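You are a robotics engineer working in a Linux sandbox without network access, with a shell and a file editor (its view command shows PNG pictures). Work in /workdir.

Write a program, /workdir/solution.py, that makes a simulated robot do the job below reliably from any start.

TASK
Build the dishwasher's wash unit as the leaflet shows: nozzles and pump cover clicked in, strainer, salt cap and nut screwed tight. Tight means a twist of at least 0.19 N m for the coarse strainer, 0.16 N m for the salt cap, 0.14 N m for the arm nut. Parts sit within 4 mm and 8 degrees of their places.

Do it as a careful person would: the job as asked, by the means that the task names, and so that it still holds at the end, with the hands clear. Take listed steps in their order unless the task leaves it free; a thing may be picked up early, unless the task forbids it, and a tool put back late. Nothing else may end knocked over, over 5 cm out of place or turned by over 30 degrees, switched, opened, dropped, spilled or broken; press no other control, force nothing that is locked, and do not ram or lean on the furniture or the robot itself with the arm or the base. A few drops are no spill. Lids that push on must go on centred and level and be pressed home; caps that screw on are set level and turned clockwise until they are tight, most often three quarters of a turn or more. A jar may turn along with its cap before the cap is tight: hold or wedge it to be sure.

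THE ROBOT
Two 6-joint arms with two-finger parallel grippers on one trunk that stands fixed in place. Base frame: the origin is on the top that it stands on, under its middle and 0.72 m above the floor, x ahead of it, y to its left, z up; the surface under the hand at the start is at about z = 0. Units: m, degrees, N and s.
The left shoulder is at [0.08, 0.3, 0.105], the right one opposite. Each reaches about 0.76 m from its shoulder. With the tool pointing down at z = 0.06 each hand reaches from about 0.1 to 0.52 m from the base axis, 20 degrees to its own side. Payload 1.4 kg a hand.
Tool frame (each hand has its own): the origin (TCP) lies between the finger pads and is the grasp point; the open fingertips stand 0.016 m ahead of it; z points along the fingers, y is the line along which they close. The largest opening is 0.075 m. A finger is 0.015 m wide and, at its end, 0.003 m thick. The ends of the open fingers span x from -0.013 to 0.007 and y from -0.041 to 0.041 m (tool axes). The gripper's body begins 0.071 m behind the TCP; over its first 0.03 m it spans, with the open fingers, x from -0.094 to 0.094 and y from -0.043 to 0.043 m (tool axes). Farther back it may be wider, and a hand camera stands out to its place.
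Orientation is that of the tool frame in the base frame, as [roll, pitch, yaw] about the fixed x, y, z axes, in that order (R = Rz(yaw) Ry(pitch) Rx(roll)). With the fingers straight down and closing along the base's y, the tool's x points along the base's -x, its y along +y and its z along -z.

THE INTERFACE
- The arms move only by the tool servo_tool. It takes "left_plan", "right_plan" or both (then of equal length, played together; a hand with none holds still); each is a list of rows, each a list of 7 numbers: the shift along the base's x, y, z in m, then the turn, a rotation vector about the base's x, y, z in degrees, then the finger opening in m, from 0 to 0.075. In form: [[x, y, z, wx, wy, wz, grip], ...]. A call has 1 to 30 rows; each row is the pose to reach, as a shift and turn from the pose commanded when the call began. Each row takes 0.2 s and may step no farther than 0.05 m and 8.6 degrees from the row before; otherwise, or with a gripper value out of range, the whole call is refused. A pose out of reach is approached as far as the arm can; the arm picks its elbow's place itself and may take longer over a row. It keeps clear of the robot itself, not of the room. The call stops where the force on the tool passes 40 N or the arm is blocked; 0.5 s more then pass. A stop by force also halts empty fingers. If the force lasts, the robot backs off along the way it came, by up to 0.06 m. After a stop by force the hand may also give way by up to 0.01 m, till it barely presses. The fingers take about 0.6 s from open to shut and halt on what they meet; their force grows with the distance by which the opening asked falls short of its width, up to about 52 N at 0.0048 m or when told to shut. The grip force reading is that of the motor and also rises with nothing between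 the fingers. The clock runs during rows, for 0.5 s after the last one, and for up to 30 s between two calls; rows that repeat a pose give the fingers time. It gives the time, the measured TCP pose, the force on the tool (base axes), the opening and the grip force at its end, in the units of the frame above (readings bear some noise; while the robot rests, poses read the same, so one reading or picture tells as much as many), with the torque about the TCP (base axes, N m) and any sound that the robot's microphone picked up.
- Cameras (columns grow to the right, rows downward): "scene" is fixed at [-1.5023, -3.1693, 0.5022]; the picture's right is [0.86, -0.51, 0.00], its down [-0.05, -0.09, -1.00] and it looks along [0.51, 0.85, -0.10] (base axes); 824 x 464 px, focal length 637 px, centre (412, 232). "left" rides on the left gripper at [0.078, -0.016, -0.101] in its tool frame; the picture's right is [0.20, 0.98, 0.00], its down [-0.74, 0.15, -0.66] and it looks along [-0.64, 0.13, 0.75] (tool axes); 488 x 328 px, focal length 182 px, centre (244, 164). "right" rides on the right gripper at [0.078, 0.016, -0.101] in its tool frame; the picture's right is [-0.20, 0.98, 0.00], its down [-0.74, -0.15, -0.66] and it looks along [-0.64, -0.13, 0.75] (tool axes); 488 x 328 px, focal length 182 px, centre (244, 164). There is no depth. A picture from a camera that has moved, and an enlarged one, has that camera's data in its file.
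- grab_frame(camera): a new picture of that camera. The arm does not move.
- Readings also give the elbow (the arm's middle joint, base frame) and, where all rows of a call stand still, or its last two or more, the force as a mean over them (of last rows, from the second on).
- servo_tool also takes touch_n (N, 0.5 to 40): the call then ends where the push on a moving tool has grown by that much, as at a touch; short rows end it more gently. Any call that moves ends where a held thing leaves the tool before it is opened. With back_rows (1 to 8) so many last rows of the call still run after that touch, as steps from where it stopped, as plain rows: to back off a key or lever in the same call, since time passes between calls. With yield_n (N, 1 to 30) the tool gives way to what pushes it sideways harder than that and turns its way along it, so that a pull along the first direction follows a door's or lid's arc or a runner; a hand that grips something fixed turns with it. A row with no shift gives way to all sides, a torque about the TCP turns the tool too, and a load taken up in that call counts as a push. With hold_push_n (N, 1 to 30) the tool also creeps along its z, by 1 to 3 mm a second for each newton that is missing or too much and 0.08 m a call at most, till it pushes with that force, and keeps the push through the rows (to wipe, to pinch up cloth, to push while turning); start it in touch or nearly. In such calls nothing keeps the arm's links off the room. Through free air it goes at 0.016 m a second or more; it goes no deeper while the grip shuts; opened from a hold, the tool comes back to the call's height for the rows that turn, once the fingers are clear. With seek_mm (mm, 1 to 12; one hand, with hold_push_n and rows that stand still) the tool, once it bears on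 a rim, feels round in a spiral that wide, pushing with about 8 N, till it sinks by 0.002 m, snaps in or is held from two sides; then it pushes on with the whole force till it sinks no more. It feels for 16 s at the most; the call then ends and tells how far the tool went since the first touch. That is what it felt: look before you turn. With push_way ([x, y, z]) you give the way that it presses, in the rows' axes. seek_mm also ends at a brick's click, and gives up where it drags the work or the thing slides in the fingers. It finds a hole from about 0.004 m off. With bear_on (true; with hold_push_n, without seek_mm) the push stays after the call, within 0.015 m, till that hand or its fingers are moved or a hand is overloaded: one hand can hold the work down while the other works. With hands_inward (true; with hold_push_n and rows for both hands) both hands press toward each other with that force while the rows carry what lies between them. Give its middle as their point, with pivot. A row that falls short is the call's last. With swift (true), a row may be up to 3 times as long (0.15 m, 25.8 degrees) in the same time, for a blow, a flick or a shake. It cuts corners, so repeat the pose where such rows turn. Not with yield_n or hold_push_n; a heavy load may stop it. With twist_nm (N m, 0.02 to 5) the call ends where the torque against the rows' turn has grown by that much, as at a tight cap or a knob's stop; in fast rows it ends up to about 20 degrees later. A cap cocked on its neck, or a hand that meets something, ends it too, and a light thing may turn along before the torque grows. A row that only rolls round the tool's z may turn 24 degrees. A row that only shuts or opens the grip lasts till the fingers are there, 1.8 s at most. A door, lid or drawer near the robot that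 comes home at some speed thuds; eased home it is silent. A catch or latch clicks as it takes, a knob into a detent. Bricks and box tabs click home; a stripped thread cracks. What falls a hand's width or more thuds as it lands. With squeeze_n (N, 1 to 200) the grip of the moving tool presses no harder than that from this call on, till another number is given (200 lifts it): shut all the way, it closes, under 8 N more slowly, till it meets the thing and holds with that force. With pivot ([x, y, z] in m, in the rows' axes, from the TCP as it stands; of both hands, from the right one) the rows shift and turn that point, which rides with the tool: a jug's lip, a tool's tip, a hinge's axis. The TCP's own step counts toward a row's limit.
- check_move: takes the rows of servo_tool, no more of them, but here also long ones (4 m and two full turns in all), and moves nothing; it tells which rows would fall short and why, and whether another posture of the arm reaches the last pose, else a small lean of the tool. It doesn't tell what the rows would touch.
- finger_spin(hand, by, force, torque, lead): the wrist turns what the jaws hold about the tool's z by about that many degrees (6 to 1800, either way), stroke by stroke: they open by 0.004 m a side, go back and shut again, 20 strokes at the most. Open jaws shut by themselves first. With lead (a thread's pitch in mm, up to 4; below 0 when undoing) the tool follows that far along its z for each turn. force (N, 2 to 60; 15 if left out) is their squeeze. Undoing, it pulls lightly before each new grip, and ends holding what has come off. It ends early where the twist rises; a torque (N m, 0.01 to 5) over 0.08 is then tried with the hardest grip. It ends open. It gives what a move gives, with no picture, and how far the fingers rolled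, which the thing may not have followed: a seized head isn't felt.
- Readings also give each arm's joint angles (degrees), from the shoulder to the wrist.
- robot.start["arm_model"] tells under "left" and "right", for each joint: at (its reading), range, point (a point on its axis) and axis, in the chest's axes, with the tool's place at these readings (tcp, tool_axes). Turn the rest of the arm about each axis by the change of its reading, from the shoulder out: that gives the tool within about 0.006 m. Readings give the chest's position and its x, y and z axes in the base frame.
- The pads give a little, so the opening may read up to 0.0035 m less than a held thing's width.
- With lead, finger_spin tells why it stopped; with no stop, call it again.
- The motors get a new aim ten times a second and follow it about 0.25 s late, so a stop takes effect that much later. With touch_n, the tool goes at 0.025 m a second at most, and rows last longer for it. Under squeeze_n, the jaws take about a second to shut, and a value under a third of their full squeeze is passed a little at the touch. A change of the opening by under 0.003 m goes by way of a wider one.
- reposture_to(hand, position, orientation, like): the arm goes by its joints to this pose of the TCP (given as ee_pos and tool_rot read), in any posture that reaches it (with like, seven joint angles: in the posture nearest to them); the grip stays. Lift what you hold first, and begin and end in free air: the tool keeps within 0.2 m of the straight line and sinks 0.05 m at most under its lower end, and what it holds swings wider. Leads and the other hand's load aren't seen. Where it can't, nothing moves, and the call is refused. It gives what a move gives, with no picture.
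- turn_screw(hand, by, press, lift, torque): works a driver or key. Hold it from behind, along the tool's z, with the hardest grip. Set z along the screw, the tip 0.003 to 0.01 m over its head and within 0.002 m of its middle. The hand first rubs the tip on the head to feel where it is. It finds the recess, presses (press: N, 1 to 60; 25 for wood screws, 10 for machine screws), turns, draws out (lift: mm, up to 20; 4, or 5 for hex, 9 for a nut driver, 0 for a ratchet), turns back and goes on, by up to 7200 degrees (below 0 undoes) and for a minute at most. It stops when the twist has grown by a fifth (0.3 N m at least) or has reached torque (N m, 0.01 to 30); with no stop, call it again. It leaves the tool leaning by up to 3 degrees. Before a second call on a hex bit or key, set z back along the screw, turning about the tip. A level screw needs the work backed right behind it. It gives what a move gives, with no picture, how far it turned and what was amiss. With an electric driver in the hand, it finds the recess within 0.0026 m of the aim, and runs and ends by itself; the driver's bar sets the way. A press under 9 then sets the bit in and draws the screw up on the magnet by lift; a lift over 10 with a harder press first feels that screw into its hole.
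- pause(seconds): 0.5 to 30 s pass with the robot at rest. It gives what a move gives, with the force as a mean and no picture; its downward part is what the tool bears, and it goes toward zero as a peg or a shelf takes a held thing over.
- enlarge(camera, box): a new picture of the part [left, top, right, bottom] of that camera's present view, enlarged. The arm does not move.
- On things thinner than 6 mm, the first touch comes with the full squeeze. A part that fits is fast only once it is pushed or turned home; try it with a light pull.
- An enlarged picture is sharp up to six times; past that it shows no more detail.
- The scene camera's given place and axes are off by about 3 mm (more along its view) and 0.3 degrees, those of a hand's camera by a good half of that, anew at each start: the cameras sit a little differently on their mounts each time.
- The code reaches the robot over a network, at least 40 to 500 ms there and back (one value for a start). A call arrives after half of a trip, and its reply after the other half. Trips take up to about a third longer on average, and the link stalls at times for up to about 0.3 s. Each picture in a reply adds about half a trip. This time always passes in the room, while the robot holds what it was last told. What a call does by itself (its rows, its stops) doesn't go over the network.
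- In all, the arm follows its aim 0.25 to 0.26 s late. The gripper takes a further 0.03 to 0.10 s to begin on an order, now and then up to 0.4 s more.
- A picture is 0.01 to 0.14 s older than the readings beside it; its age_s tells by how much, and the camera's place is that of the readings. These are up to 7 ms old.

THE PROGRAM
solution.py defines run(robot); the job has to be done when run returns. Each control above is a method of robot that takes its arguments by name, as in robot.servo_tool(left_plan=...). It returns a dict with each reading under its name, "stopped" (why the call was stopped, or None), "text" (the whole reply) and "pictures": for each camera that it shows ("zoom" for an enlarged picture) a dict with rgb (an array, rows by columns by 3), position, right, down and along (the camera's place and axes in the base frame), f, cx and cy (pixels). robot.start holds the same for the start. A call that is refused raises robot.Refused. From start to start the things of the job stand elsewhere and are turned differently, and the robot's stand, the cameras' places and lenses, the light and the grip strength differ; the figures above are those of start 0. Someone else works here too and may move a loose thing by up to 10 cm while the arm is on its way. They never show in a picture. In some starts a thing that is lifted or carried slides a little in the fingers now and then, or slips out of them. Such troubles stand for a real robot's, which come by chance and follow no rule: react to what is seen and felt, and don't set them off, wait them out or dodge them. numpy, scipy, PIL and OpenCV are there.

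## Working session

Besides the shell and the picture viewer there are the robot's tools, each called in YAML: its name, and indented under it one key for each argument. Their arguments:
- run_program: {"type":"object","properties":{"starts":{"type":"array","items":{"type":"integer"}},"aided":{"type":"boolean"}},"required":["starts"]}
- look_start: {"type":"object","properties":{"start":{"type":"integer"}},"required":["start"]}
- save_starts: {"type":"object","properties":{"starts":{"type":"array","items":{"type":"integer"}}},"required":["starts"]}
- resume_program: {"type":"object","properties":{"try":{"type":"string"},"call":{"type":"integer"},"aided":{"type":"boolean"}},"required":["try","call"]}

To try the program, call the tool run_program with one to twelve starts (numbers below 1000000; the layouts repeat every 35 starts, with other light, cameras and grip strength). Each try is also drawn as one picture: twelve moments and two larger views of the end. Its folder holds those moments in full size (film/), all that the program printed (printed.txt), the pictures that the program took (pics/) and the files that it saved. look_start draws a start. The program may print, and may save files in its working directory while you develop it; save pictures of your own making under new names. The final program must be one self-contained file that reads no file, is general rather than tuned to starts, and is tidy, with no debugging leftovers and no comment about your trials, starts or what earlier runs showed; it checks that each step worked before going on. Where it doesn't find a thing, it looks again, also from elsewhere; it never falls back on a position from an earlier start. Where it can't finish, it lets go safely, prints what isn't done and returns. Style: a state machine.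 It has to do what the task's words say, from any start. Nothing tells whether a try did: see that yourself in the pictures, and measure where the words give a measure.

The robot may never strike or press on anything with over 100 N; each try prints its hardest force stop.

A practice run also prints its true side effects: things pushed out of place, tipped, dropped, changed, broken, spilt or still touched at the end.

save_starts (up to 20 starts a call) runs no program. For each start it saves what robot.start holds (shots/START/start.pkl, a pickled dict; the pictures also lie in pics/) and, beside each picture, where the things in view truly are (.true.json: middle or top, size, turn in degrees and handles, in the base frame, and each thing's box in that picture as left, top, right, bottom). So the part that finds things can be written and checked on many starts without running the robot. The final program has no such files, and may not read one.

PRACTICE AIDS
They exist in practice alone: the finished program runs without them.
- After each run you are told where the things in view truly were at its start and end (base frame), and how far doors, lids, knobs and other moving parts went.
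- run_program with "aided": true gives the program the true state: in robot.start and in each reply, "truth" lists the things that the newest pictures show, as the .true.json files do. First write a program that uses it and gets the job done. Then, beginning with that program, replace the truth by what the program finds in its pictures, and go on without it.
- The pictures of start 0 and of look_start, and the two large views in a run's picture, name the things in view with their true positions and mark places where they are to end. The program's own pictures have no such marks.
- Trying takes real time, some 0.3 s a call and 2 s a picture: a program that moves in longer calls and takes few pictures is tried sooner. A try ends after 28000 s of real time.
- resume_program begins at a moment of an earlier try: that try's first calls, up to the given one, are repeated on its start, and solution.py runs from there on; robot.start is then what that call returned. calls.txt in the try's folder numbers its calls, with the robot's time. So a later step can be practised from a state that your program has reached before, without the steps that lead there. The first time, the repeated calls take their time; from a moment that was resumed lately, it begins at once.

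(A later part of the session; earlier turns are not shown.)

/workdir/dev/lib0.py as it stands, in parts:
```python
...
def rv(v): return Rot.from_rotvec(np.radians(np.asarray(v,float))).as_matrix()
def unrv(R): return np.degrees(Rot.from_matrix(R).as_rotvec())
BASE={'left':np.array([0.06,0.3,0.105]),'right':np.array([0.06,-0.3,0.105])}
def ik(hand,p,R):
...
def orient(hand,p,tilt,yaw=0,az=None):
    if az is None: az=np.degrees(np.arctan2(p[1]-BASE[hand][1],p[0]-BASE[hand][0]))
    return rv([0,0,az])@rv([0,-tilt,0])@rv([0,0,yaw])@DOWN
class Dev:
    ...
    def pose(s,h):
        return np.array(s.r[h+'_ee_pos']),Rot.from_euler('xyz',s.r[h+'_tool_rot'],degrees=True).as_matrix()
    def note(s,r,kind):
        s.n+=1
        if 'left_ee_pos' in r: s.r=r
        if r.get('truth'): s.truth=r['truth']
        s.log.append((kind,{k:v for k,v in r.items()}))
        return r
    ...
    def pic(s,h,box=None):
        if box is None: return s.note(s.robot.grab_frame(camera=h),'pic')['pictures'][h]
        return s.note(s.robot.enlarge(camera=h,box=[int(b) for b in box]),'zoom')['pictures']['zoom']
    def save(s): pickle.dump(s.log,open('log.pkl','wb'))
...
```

```bash
cd /workdir; cat runs/007*/printed.txt; python3 dev/mos.py 007 a 2 N-2:N
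```

```text
 [0 0 0] (0, 0, 0) err [ 0.  -0.2  0. ] [ 0.   0.  -0.1] F [0.16, 0.09, 0.09] t 1.3 real 1.13
 [-100.    0.   20.] (0, 0, 0) err [ 2.  -0.2 -0.1] [ 0.   0.1 -0.1] F [1.17, -0.39, 0.52] t 3.3 real 1.41
 [0 0 0] (0, 0, 0) err [ 2.  -0.3 -0.1] [ 0.   0.1 -0.1] F [0.74, -0.21, 0.22] t 5.2 real 1.10
 [0 0 0] (0, 0, 0) err [ 1.9 -0.3 -0.1] [ 0.   0.1 -0.1] F [0.62, 0.01, 0.18] t 9.2 real 2.52
 [1. 0. 0.] (0, 0, 0) err [ 0.9 -0.3 -0.2] [ 0.   0.1 -0.1] F [0.2, 0.0, 0.7] t 10.4 real 0.73
 [1. 0. 0.] (0, 0, 0) err [ 0.  -0.2 -0.2] [ 0.   0.1 -0.1] F [0.7, 0.8, 0.6] t 11.6 real 1.18
 [1. 0. 0.] (0, 0, 0) err [-0.7  0.  -0.2] [ 0.   0.  -0.1] F [-0.7, -0.4, -0.6] t 12.8 real 0.75
 [1. 0. 0.] (0, 0, 0) err [-1.3  0.2 -0.2] [0. 0. 0.] F [-0.7, -0.8, 0.3] t 14.0 real 0.78
 [-1.  0.  0.] (0, 0, 0) err [-0.3  0.1 -0.2] [ 0.   0.  -0.1] F [0.0, 0.6, -0.1] t 15.2 real 0.85
 [-1.  0.  0.] (0, 0, 0) err [ 0.6  0.3 -0.2] [0. 0. 0.] F [0.6, -0.1, -0.1] t 16.4 real 0.79
 [-1.  0.  0.] (0, 0, 0) err [ 1.2 -0.2 -0.5] [ 0.   0.1 -0.1] F [1.2, 0.2, 0.2] t 17.5 real 1.24
 [-1.  0.  0.] (0, 0, 0) err [ 0.3 -0.1 -0.5] [ 0.   0.2 -0.1] F [1.1, 0.2, 0.0] t 18.7 real 0.68
 [0. 1. 0.] (0, 0, 0) err [ 0.4 -0.7 -0.5] [0.  0.2 0. ] F [1.1, 0.4, 0.2] t 19.9 real 0.72
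 [0. 1. 0.] (0, 0, 0) err [ 0.2 -0.7 -0.7] [0.  0.2 0. ] F [-0.3, 0.1, 0.9] t 21.0 real 0.71
 [0. 1. 0.] (0, 0, 0) err [ 0.3 -0.4 -0.7] [0.  0.2 0. ] F [0.1, 0.1, 1.0] t 22.2 real 0.68
 [0. 1. 0.] (0, 0, 0) err [ 0.2 -0.9 -0.8] [0.  0.2 0. ] F [0.8, 0.4, 0.1] t 23.4 real 1.26
 [ 0. -1.  0.] (0, 0, 0) err [-0.1 -0.2 -0.7] [ 0.   0.2 -0.1] F [0.7, 0.2, 0.1] t 24.6 real 0.71
 [ 0. -1.  0.] (0, 0, 0) err [-0.1  0.7 -0.6] [-0.   0.2  0.1] F [0.8, 0.0, 0.3] t 25.9 real 0.73
 [ 0. -1.  0.] (0, 0, 0) err [-0.2  0.9 -0.5] [-0.   0.2  0.1] F [1.1, -0.5, 0.8] t 27.1 real 0.71
 [ 0. -1.  0.] (0, 0, 0) err [-0.1  0.8 -0.5] [ 0.   0.2 -0. ] F [-1.1, 0.2, 0.6] t 28.2 real 0.73
 [0. 0. 1.] (0, 0, 0) err [-0.1  0.8 -1.5] [ 0.   0.2 -0. ] F [-0.7, -0.2, 0.6] t 29.4 real 1.20
 [0. 0. 1.] (0, 0, 0) err [-0.9  0.7 -1.8] [0.  0.4 0. ] F [0.0, 0.7, -1.1] t 30.6 real 0.76
 [0. 0. 1.] (0, 0, 0) err [-0.1  0.6 -1.3] [ 0.   0.2 -0. ] F [0.6, 0.4, -1.0] t 31.8 real 0.71
 [0. 0. 1.] (0, 0, 0) err [-0.3  0.8 -1.5] [-0.   0.3  0. ] F [-0.4, 0.3, -0.8] t 33.0 real 0.69
 [ 0.  0. -1.] (0, 0, 0) err [-0.2  0.7 -0.5] [ 0.   0.2 -0. ] F [0.2, -0.8, -0.4] t 34.2 real 0.72
 [ 0.  0. -1.] (0, 0, 0) err [0.2 0.7 0.4] [0.  0.1 0. ] F [0.7, -0.1, 0.2] t 35.4 real 1.25
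 [ 0.  0. -1.] (0, 0, 0) err [-0.1  0.6  0.3] [0.  0.2 0. ] F [0.5, 0.8, 0.2] t 36.6 real 0.73
 [ 0.  0. -1.] (0, 0, 0) err [-0.2  0.6  0.4] [0.  0.2 0. ] F [-0.5, -0.4, -0.4] t 37.8 real 0.70
 [20.  0.  0.] (0, 0, 0) err [-1.   1.1 -0.4] [0.  0.  0.1] F [0.1, 0.0, 0.7] t 38.8 real 0.67
 [0. 0. 0.] (0, 0, 0) err [-1.   0.7 -0.3] [0. 0. 0.] F [-0.57, 0.1, -0.14] t 40.2 real 0.81
 [-20.   0.   0.] (0, 0, 0) err [ 1.3  0.3 -0.4] [ 0.   0.1 -0.1] F [1.3, -0.4, 1.1] t 41.1 real 1.26
 [-0.  0.  0.] (0, 0, 0) err [ 1.1  0.4 -0.4] [0.  0.1 0. ] F [0.51, 0.32, 0.19] t 42.6 real 0.85
 [ 0. 20.  0.] (0, 0, 0) err [-0.6 -1.  -0.3] [-0.1  0.2  0. ] F [-0.9, -1.1, -0.9] t 43.6 real 0.69
 [0. 0. 0.] (0, 0, 0) err [-0.8 -1.2 -0.2] [-0.1  0.2  0. ] F [-0.31, 0.01, -0.25] t 44.9 real 0.82
 [  0. -20.   0.] (0, 0, 0) err [ 0.3  0.3 -0.5] [ 0.   0.1 -0.1] F [0.2, 0.1, 0.4] t 45.9 real 0.73
 [ 0. -0.  0.] (0, 0, 0) err [ 0.2  0.4 -0.5] [ 0.   0.1 -0.1] F [0.55, 0.06, 0.32] t 47.3 real 1.38
 [ 0.  0. 20.] (0, 0, 0) err [-0.3  0.5 -0.5] [0.  0.1 0. ] F [-3.0, -0.2, -2.2] t 48.3 real 0.63
 [0. 0. 0.] (0, 0, 0) err [0.1 0.3 0. ] [ 0.   0.  -0.1] F [0.0, 0.17, -0.48] t 49.7 real 0.74
 [  0.   0. -20.] (0, 0, 0) err [0.4 0.3 0.3] [0.  0.1 0. ] F [0.5, -0.3, 0.5] t 50.7 real 0.62
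 [ 0.  0. -0.] (0, 0, 0) err [0.3 0.2 0.3] [ 0.   0.2 -0. ] F [0.47, 0.08, 0.21] t 52.0 real 0.76
 [0. 0. 0.] [1. 0. 0.] err [0.3 0.2 0.3] [-0.   0.2 -0. ] F [0.7, -0.2, -0.1] t 53.3 real 1.23
 [0. 0. 0.] [1. 0. 0.] err [0.3 0.  0.3] [-0.1  0.1 -0. ] F [-1.2, -0.5, -0.2] t 54.5 real 0.72
 [-0.  0.  0.] [-1.  0.  0.] err [ 0.4 -0.2  0.3] [ 0.3  0.1 -0. ] F [-0.6, 0.1, -0.3] t 55.7 real 0.70
 [-0.  0.  0.] [-1.  0.  0.] err [ 0.2 -0.1  0.3] [ 0.3  0.2 -0.1] F [-0.1, -0.5, 0.4] t 56.9 real 1.01
 [0. 0. 0.] [0. 1. 0.] err [-0.4 -0.2  0.1] [ 0.1 -0.1 -0.1] F [-1.3, -0.3, -1.0] t 58.1 real 1.31
 [0. 0. 0.] [0. 1. 0.] err [-0.5 -0.3 -0.3] [ 0.1 -0.1 -0.1] F [-0.9, -0.2, -1.0] t 59.3 real 1.88
 [ 0. -0.  0.] [ 0. -1.  0.] err [ 0.5  0.  -0.5] [ 0.1  0.2 -0.1] F [0.4, 0.6, -0.6] t 60.6 real 1.12
 [ 0. -0.  0.] [ 0. -1.  0.] err [0.  0.  0.3] [ 0.   0.3 -0.2] F [0.1, -0.3, 0.1] t 61.8 real 0.91
 [0. 0. 0.] [0. 0. 1.] err [-0.1 -0.3  0.3] [-0.   0.4 -0.4] F [0.4, -0.2, 0.5] t 63.0 real 0.89
 [0. 0. 0.] [0. 0. 1.] err [-0.2 -0.2  0.3] [-0.2  0.2 -0.5] F [0.0, 0.3, 0.1] t 64.2 real 0.86
 [ 0.  0. -0.] [ 0.  0. -1.] err [-0.2 -0.1  0.3] [-0.2  0.2  0.1] F [1.0, -0.6, -0.3] t 65.4 real 1.52
 [ 0.  0. -0.] [ 0.  0. -1.] err [-0.2 -0.1  0.3] [-0.2  0.2  0.3] F [-0.1, -0.3, 0.0] t 66.6 real 0.96
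pic 1.4406492710113525
zoom 1.1184532642364502
pic 1.2608327865600586
zoom 1.0442416667938232
zoom 1.0651671886444092 (328, 488, 3) 1492.2 440.8 524.8
zoom 1.2899668216705322 (328, 488, 3) 373.0 231.7 131.2
zoom 1.8151988983154297 (464, 824, 3) 3697.0 481.6 359.6
zoom 1.3934528827667236 (464, 824, 3) 3697.0 423.6 185.6
left hand would fall short: row 1 (row 1: joint 4 at its end (1 is at the shoulder); short by 0.16 m and 0.0 degrees; no clear posture reaches the last pose from here)
8
```

View /workdir/pics/a.png

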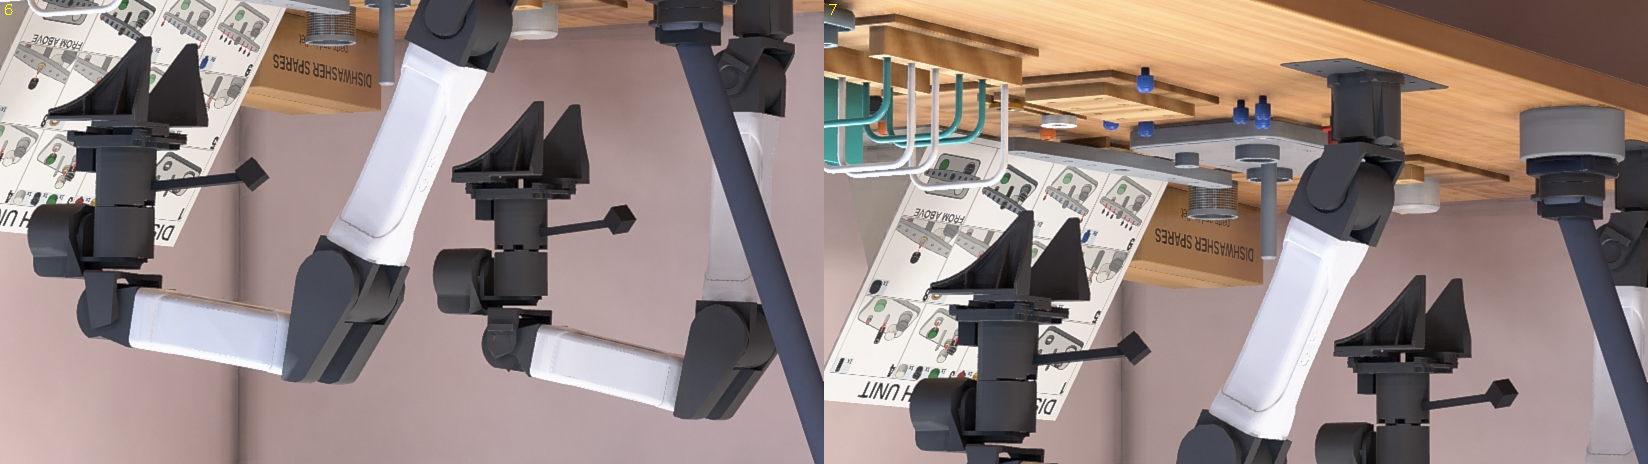

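```bash
cd /workdir; cat > dev/e3.py <<'E'
def cyl(h,az,r,z,tilt,yaw=0):
    s=1 if h=='left' else -1
    a=az*s
    p=BASE[h]*[1,1,0]+[r*np.cos(np.radians(a)),r*np.sin(np.radians(a)),z]
    return p,orient(h,p,tilt,yaw*s)
VIEWS=[(0,0.25,0.25,22),(50,0.25,0.25,22),(80,0.17,0.175,4),(25,0.17,0.175,4),(-30,0.17,0.175,4),(-80,0.16,0.175,4),(-70,0.2,0.25,22),(-35,0.25,0.25,22)]
def run(robot):
    d=Dev(robot)
    cur={};cmd={h:d.pose(h) for h in BASE}
    for h in BASE:
        p,R=d.pose(h);s=1 if h=='left' else -1
        v=p-BASE[h];az=np.degrees(np.arctan2(v[1],v[0]))
        cur[h]=np.array([az*s,np.hypot(v[0],v[1]),p[2],0.])
    print(cur,[robot.start[h+'_tool_rot'] for h in BASE])
    for k,v in enumerate(VIEWS):
        v=np.array(v,float)
        n=int(max(np.ceil(np.abs((v-cur[h])/[7,0.035,0.035,5]).max()) for h in BASE))+(2 if k==0 else 0)
        plans={}
        for h in BASE:
            rows=[]
            for i in range(n):
                p,R=cyl(h,*(cur[h]+(v-cur[h])*(i+1)/n))
                rows.append([*map(float,p-cmd[h][0]),*map(float,unrv(R@cmd[h][1].T)),0.075])
            plans[h+'_plan']=rows;cmd[h]=(p,R);cur[h]=v
        d.note(robot.servo_tool(**plans),'servo')
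        ex=[l for l in d.r['text'].split('\n') if not l.startswith(('left_','right_','chest','time_s','left joints allow','right joints allow'))]
        if ex or d.r['stopped']: print(k,ex)
        for h in BASE: d.pic(h)
    d.save()
E
cat dev/lib0.py dev/e3.py > solution.py; python3 -c "
exec(open('solution.py').read())
for v in VIEWS: print(ik('left',*cyl('left',*v)))
"
```

```text
[ 0.     -8.5608 83.0536 83.5073  0.      0.    ]
[50.     -8.5608 83.0536 83.5073 -0.     -0.    ]
[ 80.     -15.0123 105.5043  85.508   -0.      -0.    ]
[ 25.     -15.0123 105.5043  85.508    0.       0.    ]
[-30.     -15.0123 105.5043  85.508   -0.       0.    ]
[-80.     -17.124  106.9867  86.1373   0.       0.    ]
[-70.     -18.345   90.0716  86.2735   0.       0.    ]
[-35.      -8.5608  83.0536  83.5073  -0.      -0.    ]
```

run_program:
  starts: [0,1,15]
  aided: true

```text
start 0: the program ran to its end; ended at 24 s after 24 calls; force stops 0; side effects: none; picture: runs/008_start0/film.png
truly, at the start (base frame, m): sump plate middle [0.338, 0.007, 0.062], turned -87.0 degrees; pump impeller middle [0.402, 0.412, 0.019], turned -127.0 degrees; mesh sleeve middle [0.572, 0.288, 0.02], turned 169.0 degrees; arm pillar middle [0.369, 0.237, 0.039], turned 144.0 degrees; bearing ring middle [0.383, -0.307, 0.02], turned -91.0 degrees; wash arm middle [0.501, -0.012, 0.019], turned -85.0 degrees; thrust washer middle [0.382, -0.397, 0.018], turned -91.0 degrees; pump cover middle [0.343, 0.328, 0.025], turned 146.0 degrees; salt cap middle [0.476, 0.361, 0.019], turned 24.0 degrees; arm nut middle [0.524, -0.405, 0.011], turned 95.0 degrees; spray nozzle middle [0.362, -0.25, 0.011], turned 36.0 degrees; spray nozzle middle [0.356, -0.197, 0.011], turned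 151.0 degrees; drive nozzle middle [0.42, -0.27, 0.019], turned -5.0 degrees; drive nozzle middle [0.57, -0.325, 0.011], turned 67.0 degrees; sump board middle [0.391, 0.3, 0.012], turned -90.0 degrees; nozzle board middle [0.362, -0.352, 0.01], turned -91.0 degrees
truly, at the end (base frame, m): sump plate middle [0.338, 0.007, 0.062], turned -87.0 degrees; check valve middle [0.208, -0.093, 0.015], turned -51.0 degrees; pump impeller middle [0.402, 0.412, 0.019], turned -127.0 degrees; mesh sleeve middle [0.572, 0.288, 0.02], turned 169.0 degrees; arm pillar middle [0.369, 0.237, 0.039], turned 144.0 degrees; bearing ring middle [0.383, -0.307, 0.02], turned -91.0 degrees; wash arm middle [0.501, -0.012, 0.019], turned -85.0 degrees; thrust washer middle [0.382, -0.397, 0.018], turned -91.0 degrees; pump cover middle [0.343, 0.328, 0.025], turned 146.0 degrees; coarse strainer middle [0.162, 0.306, 0.03], turned -2.0 degrees; salt cap middle [0.476, 0.361, 0.019], turned 24.0 degrees; arm nut middle [0.524, -0.405, 0.011], turned 95.0 degrees; spray nozzle middle [0.362, -0.25, 0.011], turned 36.0 degrees; spray nozzle middle [0.356, -0.197, 0.011], turned 151.0 degrees; spray nozzle middle [0.232, -0.228, 0.011], turned 104.0 degrees; drive nozzle middle [0.42, -0.27, 0.019], turned -5.0 degrees
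{'left': array([-0.5266,  0.3373,  0.1137,  0.    ]), 'right': array([-0.4914,  0.3381,  0.1208,  0.    ])} [[-179.8, -1.3, 180.0], [179.8, -1.7, 180.0]]

start 1: the program ran to its end; ended at 18 s after 24 calls; force stops 0; side effects: none; picture: runs/008_start1/film.png
truly, at the start (base frame, m): sump plate middle [0.248, -0.18, 0.062], turned 92.0 degrees; check valve middle [0.361, 0.254, 0.023], turned 83.0 degrees; pump impeller middle [0.326, 0.197, 0.022], turned 45.0 degrees; mesh sleeve middle [0.471, 0.263, 0.028], turned 95.0 degrees; arm pillar middle [0.209, 0.099, 0.024], turned -84.0 degrees; bearing ring middle [0.4, -0.39, 0.02], turned -90.0 degrees; wash arm middle [0.455, -0.12, 0.019], turned -85.0 degrees; thrust washer middle [0.4, -0.48, 0.018], turned -90.0 degrees; pump cover middle [0.419, 0.363, 0.017], turned 97.0 degrees; salt cap middle [0.157, 0.109, 0.011], turned 68.0 degrees; arm nut middle [0.315, -0.589, 0.011], turned -147.0 degrees; spray nozzle middle [0.371, -0.44, 0.015], turned 89.0 degrees; drive nozzle middle [0.483, -0.468, 0.019], turned -148.0 degrees; spray nozzle middle [0.382, -0.26, 0.011], turned 88.0 degrees; spray nozzle middle [0.451, -0.458, 0.019], turned -175.0 degrees; spray nozzle middle [0.492, -0.365, 0.019], turned 144.0 degrees
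truly, at the end (base frame, m): sump plate middle [0.248, -0.18, 0.062], turned 92.0 degrees; mesh sleeve middle [0.471, 0.263, 0.028], turned 95.0 degrees; arm pillar middle [0.209, 0.099, 0.024], turned -84.0 degrees; wash arm middle [0.455, -0.12, 0.019], turned -85.0 degrees; thrust washer middle [0.4, -0.48, 0.018], turned -90.0 degrees; pump cover middle [0.419, 0.363, 0.017], turned 97.0 degrees; coarse strainer middle [0.582, 0.2, 0.03], turned 74.0 degrees; salt cap middle [0.157, 0.109, 0.011], turned 68.0 degrees; arm nut middle [0.315, -0.589, 0.011], turned -147.0 degrees; spray nozzle middle [0.541, -0.466, 0.011], turned 133.0 degrees; drive nozzle middle [0.483, -0.468, 0.019], turned -148.0 degrees; spray nozzle middle [0.451, -0.458, 0.019], turned -175.0 degrees; drive nozzle middle [0.241, -0.551, 0.011], turned -102.0 degrees; nozzle board middle [0.38, -0.435, 0.01], turned -90.0 degrees; tall hoop middle [0.3, -0.69, 0.064], turned -90.0 degrees; low hoop middle [0.3, -0.724, 0.048], turned -90.0 degrees
{'left': array([-0.5436,  0.3373,  0.1135,  0.    ]), 'right': array([-0.5267,  0.3372,  0.1207,  0.    ])} [[-179.8, -1.3, 180.0], [179.7, -1.9, -179.9]]
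1 ['the left forearm leant on something, up to 23 N']
2 ['the left forearm leant on something, up to 27 N', 'stops so far: 1', 'stopped in row 2 (left hand): the arm was blocked (forearm on something outside); the commanded pose is now the measured one']
3 ['the left forearm leant on something, up to 10 N', 'stops so far: 2', 'stopped in row 2 (left hand): the arm was blocked; the commanded pose is now the measured one']
4 ['left hand out of reach, approached as far as the arm can: row 3 (row 3: joint 4 at its end (1 is at the shoulder); short by 0.02 m and 7.0 degrees)', 'stops so far: 2']
5 ['left hand out of reach, approached as far as the arm can: row 1 (row 1: joint 4 at its end (1 is at the shoulder); short by 0.009 m and 3.0 degrees)', 'stops so far: 2']
6 ['left hand out of reach, approached as far as the arm can: row 1 (row 1: joint 4 at its end (1 is at the shoulder); short by 0.021 m and 5.0 degrees)', 'right hand out of reach, approached as far as the arm can: row 1 (row 1: joint 4 at its end (1 is at the shoulder); short by 0.018 m and 4.0 degrees)', 'stops so far: 2']
7 ['stops so far: 2']

start 15: the program crashed; ended at 0 s after 1 calls; force stops 0; side effects: none; picture: runs/008_start15/film.png
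truly, at the start (base frame, m): sump plate middle [0.268, -0.154, 0.062], turned -58.0 degrees; check valve middle [0.489, 0.176, 0.023], turned 51.0 degrees; pump impeller middle [0.392, 0.042, 0.014], turned 3.0 degrees; mesh sleeve middle [0.252, 0.293, 0.024], turned 30.0 degrees; arm pillar middle [0.43, 0.163, 0.039], turned -13.0 degrees; wash arm middle [0.492, -0.125, 0.019], turned -87.0 degrees; thrust washer middle [0.397, -0.479, 0.018], turned -91.0 degrees; pump cover middle [0.18, 0.194, 0.017], turned 152.0 degrees; coarse strainer middle [0.389, 0.374, 0.03], turned 111.0 degrees; arm nut middle [0.386, -0.601, 0.011], turned -80.0 degrees; spray nozzle middle [0.435, -0.556, 0.011], turned 11.0 degrees; spray nozzle middle [0.19, -0.43, 0.011], turned 61.0 degrees; drive nozzle middle [0.2, -0.492, 0.007], turned 80.0 degrees; spray nozzle middle [0.22, -0.365, 0.011], turned 32.0 degrees; spray nozzle middle [0.315, -0.584, 0.011], turned -165.0 degrees; spray nozzle middle [0.52, -0.476, 0.011], turned 70.0 degrees
truly, at the end (base frame, m): sump plate middle [0.268, -0.154, 0.062], turned -58.0 degrees; check valve middle [0.489, 0.176, 0.023], turned 51.0 degrees; pump impeller middle [0.392, 0.042, 0.014], turned 3.0 degrees; mesh sleeve middle [0.252, 0.293, 0.024], turned 30.0 degrees; arm pillar middle [0.43, 0.163, 0.039], turned -13.0 degrees; wash arm middle [0.492, -0.125, 0.019], turned -87.0 degrees; thrust washer middle [0.397, -0.479, 0.018], turned -91.0 degrees; pump cover middle [0.18, 0.194, 0.017], turned 152.0 degrees; coarse strainer middle [0.389, 0.374, 0.03], turned 111.0 degrees; arm nut middle [0.386, -0.601, 0.011], turned -80.0 degrees; spray nozzle middle [0.435, -0.556, 0.011], turned 11.0 degrees; spray nozzle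 middle [0.19, -0.43, 0.011], turned 61.0 degrees; drive nozzle middle [0.2, -0.492, 0.007], turned 80.0 degrees; spray nozzle middle [0.22, -0.365, 0.011], turned 32.0 degrees; spray nozzle middle [0.315, -0.584, 0.011], turned -165.0 degrees; spray nozzle middle [0.52, -0.476, 0.011], turned 70.0 degrees
{'left': array([-0.5272,  0.3369,  0.1117,  0.    ]), 'right': array([58.6161,  0.2619,  0.1192,  0.    ])} [[-179.8, -1.3, 180.0], [-179.6, -0.3, -179.8]]
Traceback (most recent call last):
  File "solution.py", line 90, in run
    d.note(robot.servo_tool(**plans),'servo')
           ~~~~~~~~~~~~~~~~^^^^^^^^^
Refused: row 1 steps farther than a row can; nothing moved
```

```bash
cd /workdir; ls runs; python3 dev/mos.py 008 a 4 0:N
```

```text
002_start1
004_start0
005_start0
006_start0
007_start0
008_start0
008_start1
008_start15
16
```

View /workdir/pics/a.png

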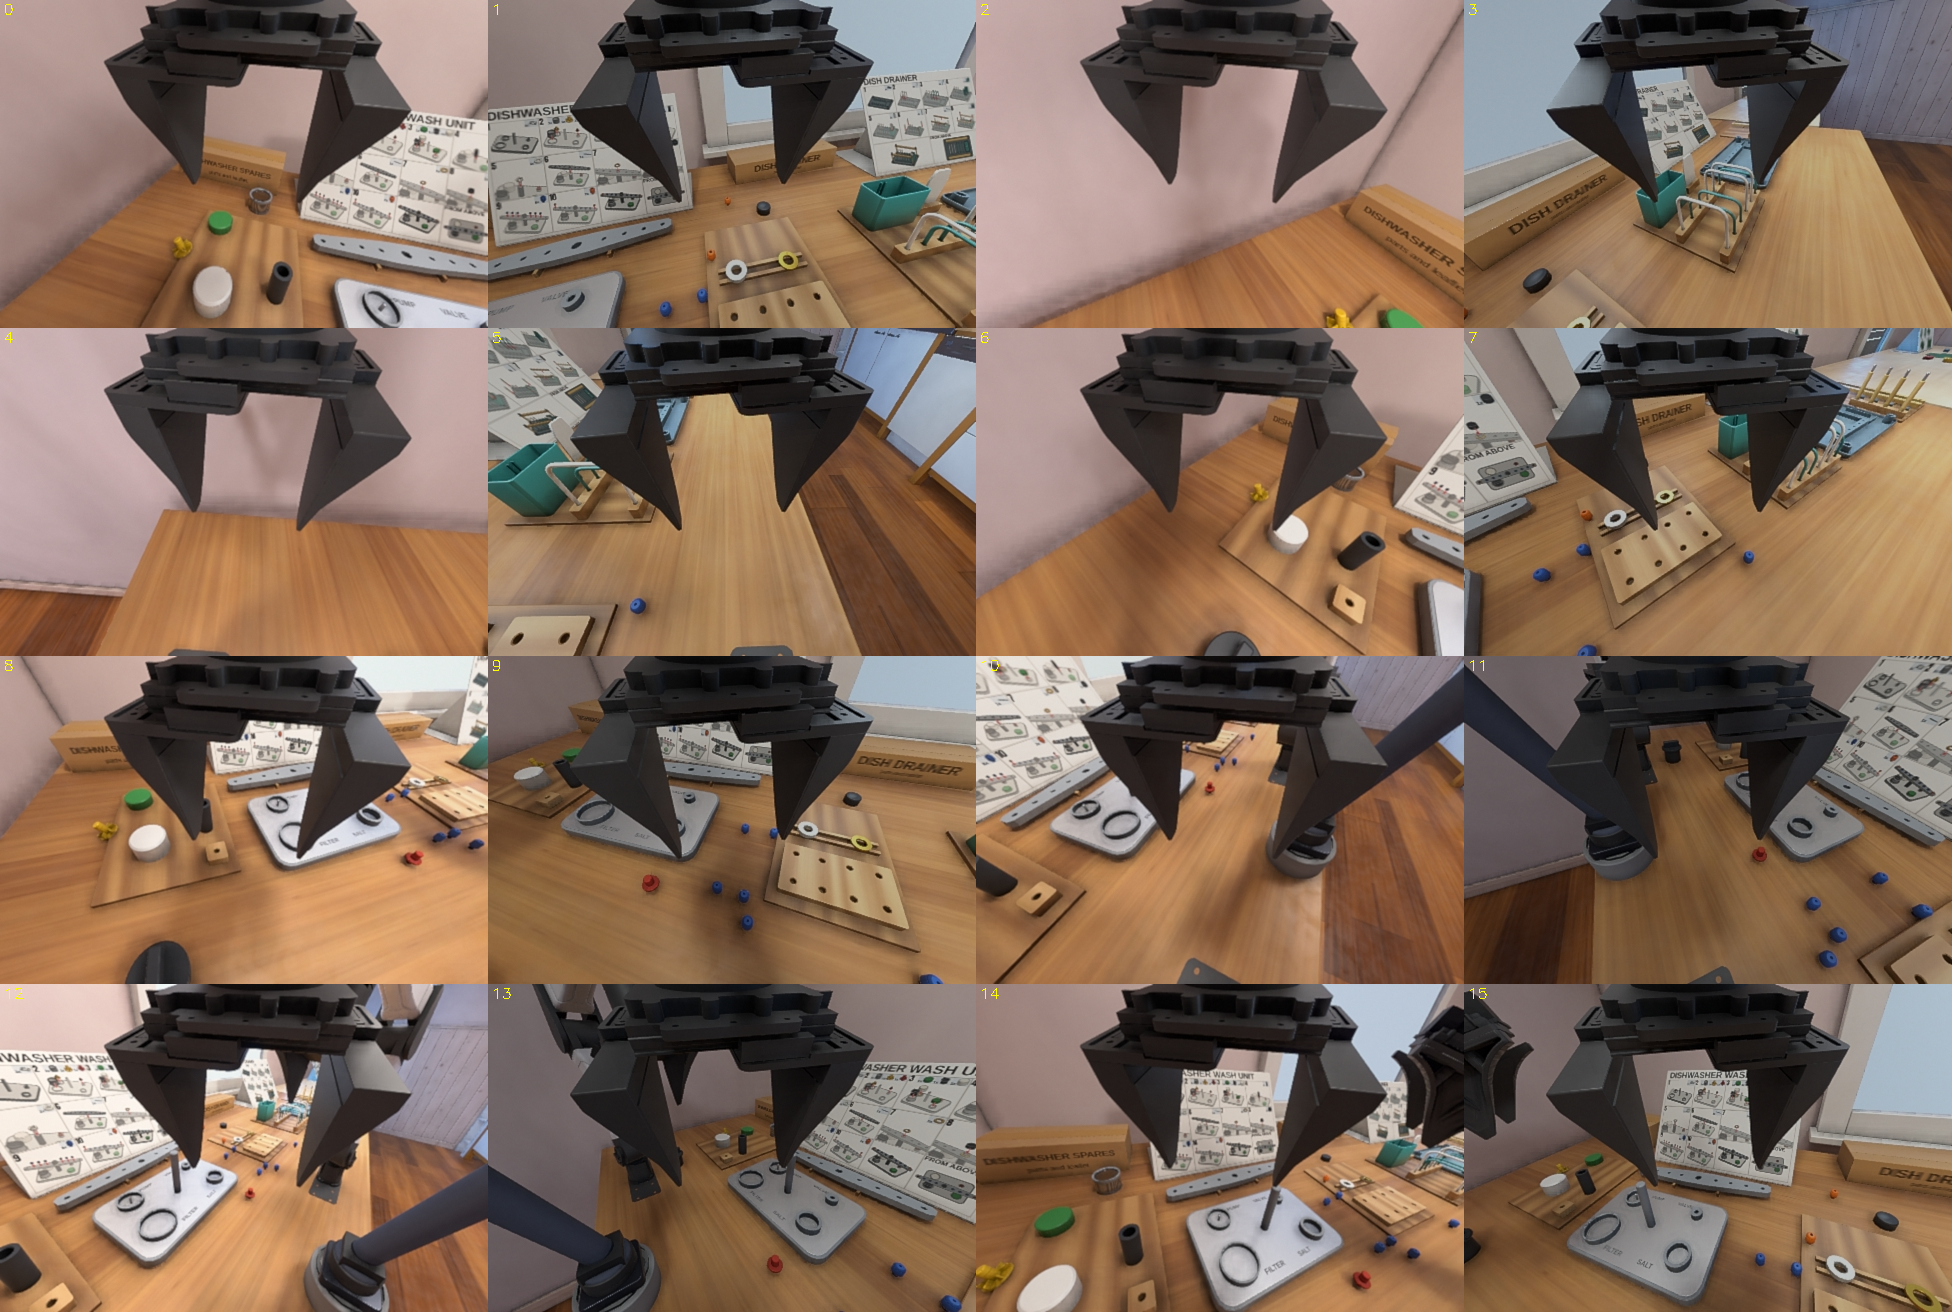

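```bash
cd /workdir; cat >> dev/lib0.py <<'E'
def fk(hand,q):
    az,q2,q4,q5,side,roll=q
    A=rv([0,0,az]);pitch=q2+q4+q5-90
    W=np.array([0.02,0,0])+rv([0,q2,0])@[0,0,0.264]+rv([0,q2+q4-90,0])@[0.245,0,0.06]+rv([0,pitch,0])@[0.074,0,0]
    R=A@rv([0,pitch,0])@rv([0,0,side])@rv([roll,0,0])@np.array([[0,0,1.],[0,1,0],[-1,0,0]])
    return BASE[hand]+A@W+R@np.array([0.044,0,0.1664]),R
def cyl(h,az,r,z,tilt,yaw=0):
    s=1 if h=='left' else -1
    a=az*s
    p=BASE[h]*[1,1,0]+[r*np.cos(np.radians(a)),r*np.sin(np.radians(a)),z]
    return p,orient(h,p,tilt,yaw*s)
def jpath(h,a,b,n=None):
    qa,qb=ik(h,*a),ik(h,*b)
    m=n or 1
    while True:
        P=[fk(h,qa+(qb-qa)*i/m) for i in range(m+1)]
        if n or all(np.linalg.norm(u[0]-v[0])<0.045 and np.linalg.norm(unrv(u[1]@v[1].T))<8 for u,v in zip(P,P[1:])): return P[1:]
        m+=1
E
cat > dev/e3.py <<'E'
VIEWS={'left':[(12,0.25,0.25,22),(12,0.17,0.175,4),(-30,0.17,0.175,4),(-80,0.16,0.175,4),(-70,0.2,0.25,22),(-25,0.25,0.25,22)],
'right':[(30,0.25,0.25,22),(65,0.17,0.175,4),(15,0.17,0.175,4),(-30,0.17,0.175,4),(-80,0.16,0.175,4),(-15,0.25,0.25,22)]}
def run(robot):
    d=Dev(robot)
    cmd={h:d.pose(h) for h in BASE}
    for k in range(6):
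        tg={h:cyl(h,*VIEWS[h][k]) for h in BASE}
        n=max(len(jpath(h,cmd[h],tg[h])) for h in BASE)
        plans={h+'_plan':[[*map(float,p-cmd[h][0]),*map(float,unrv(R@cmd[h][1].T)),0.075] for p,R in jpath(h,cmd[h],tg[h],n)] for h in BASE}
        d.note(robot.servo_tool(**plans),'servo');cmd=tg
        ex=[l for l in d.r['text'].split('\n') if not l.startswith(('left_','right_','chest','time_s','left joints allow','right joints allow'))]
        if ex or d.r['stopped']: print(k,ex)
        for h in BASE: d.pic(h)
    d.save()
E
cat dev/lib0.py dev/e3.py > solution.py; python3 -c "
exec(open('solution.py').read())
p,R=cyl('right',20,0.3,0.1,20,30);R=rv([10,0,0])@R;q=ik('right',p,R);print(p,fk('right',q)[0],unrv(R@fk('right',q)[1].T))
"
```

```text
[ 0.3419 -0.4026  0.1   ] [ 0.3419 -0.4026  0.1   ] [ 0.  0. -0.]
```

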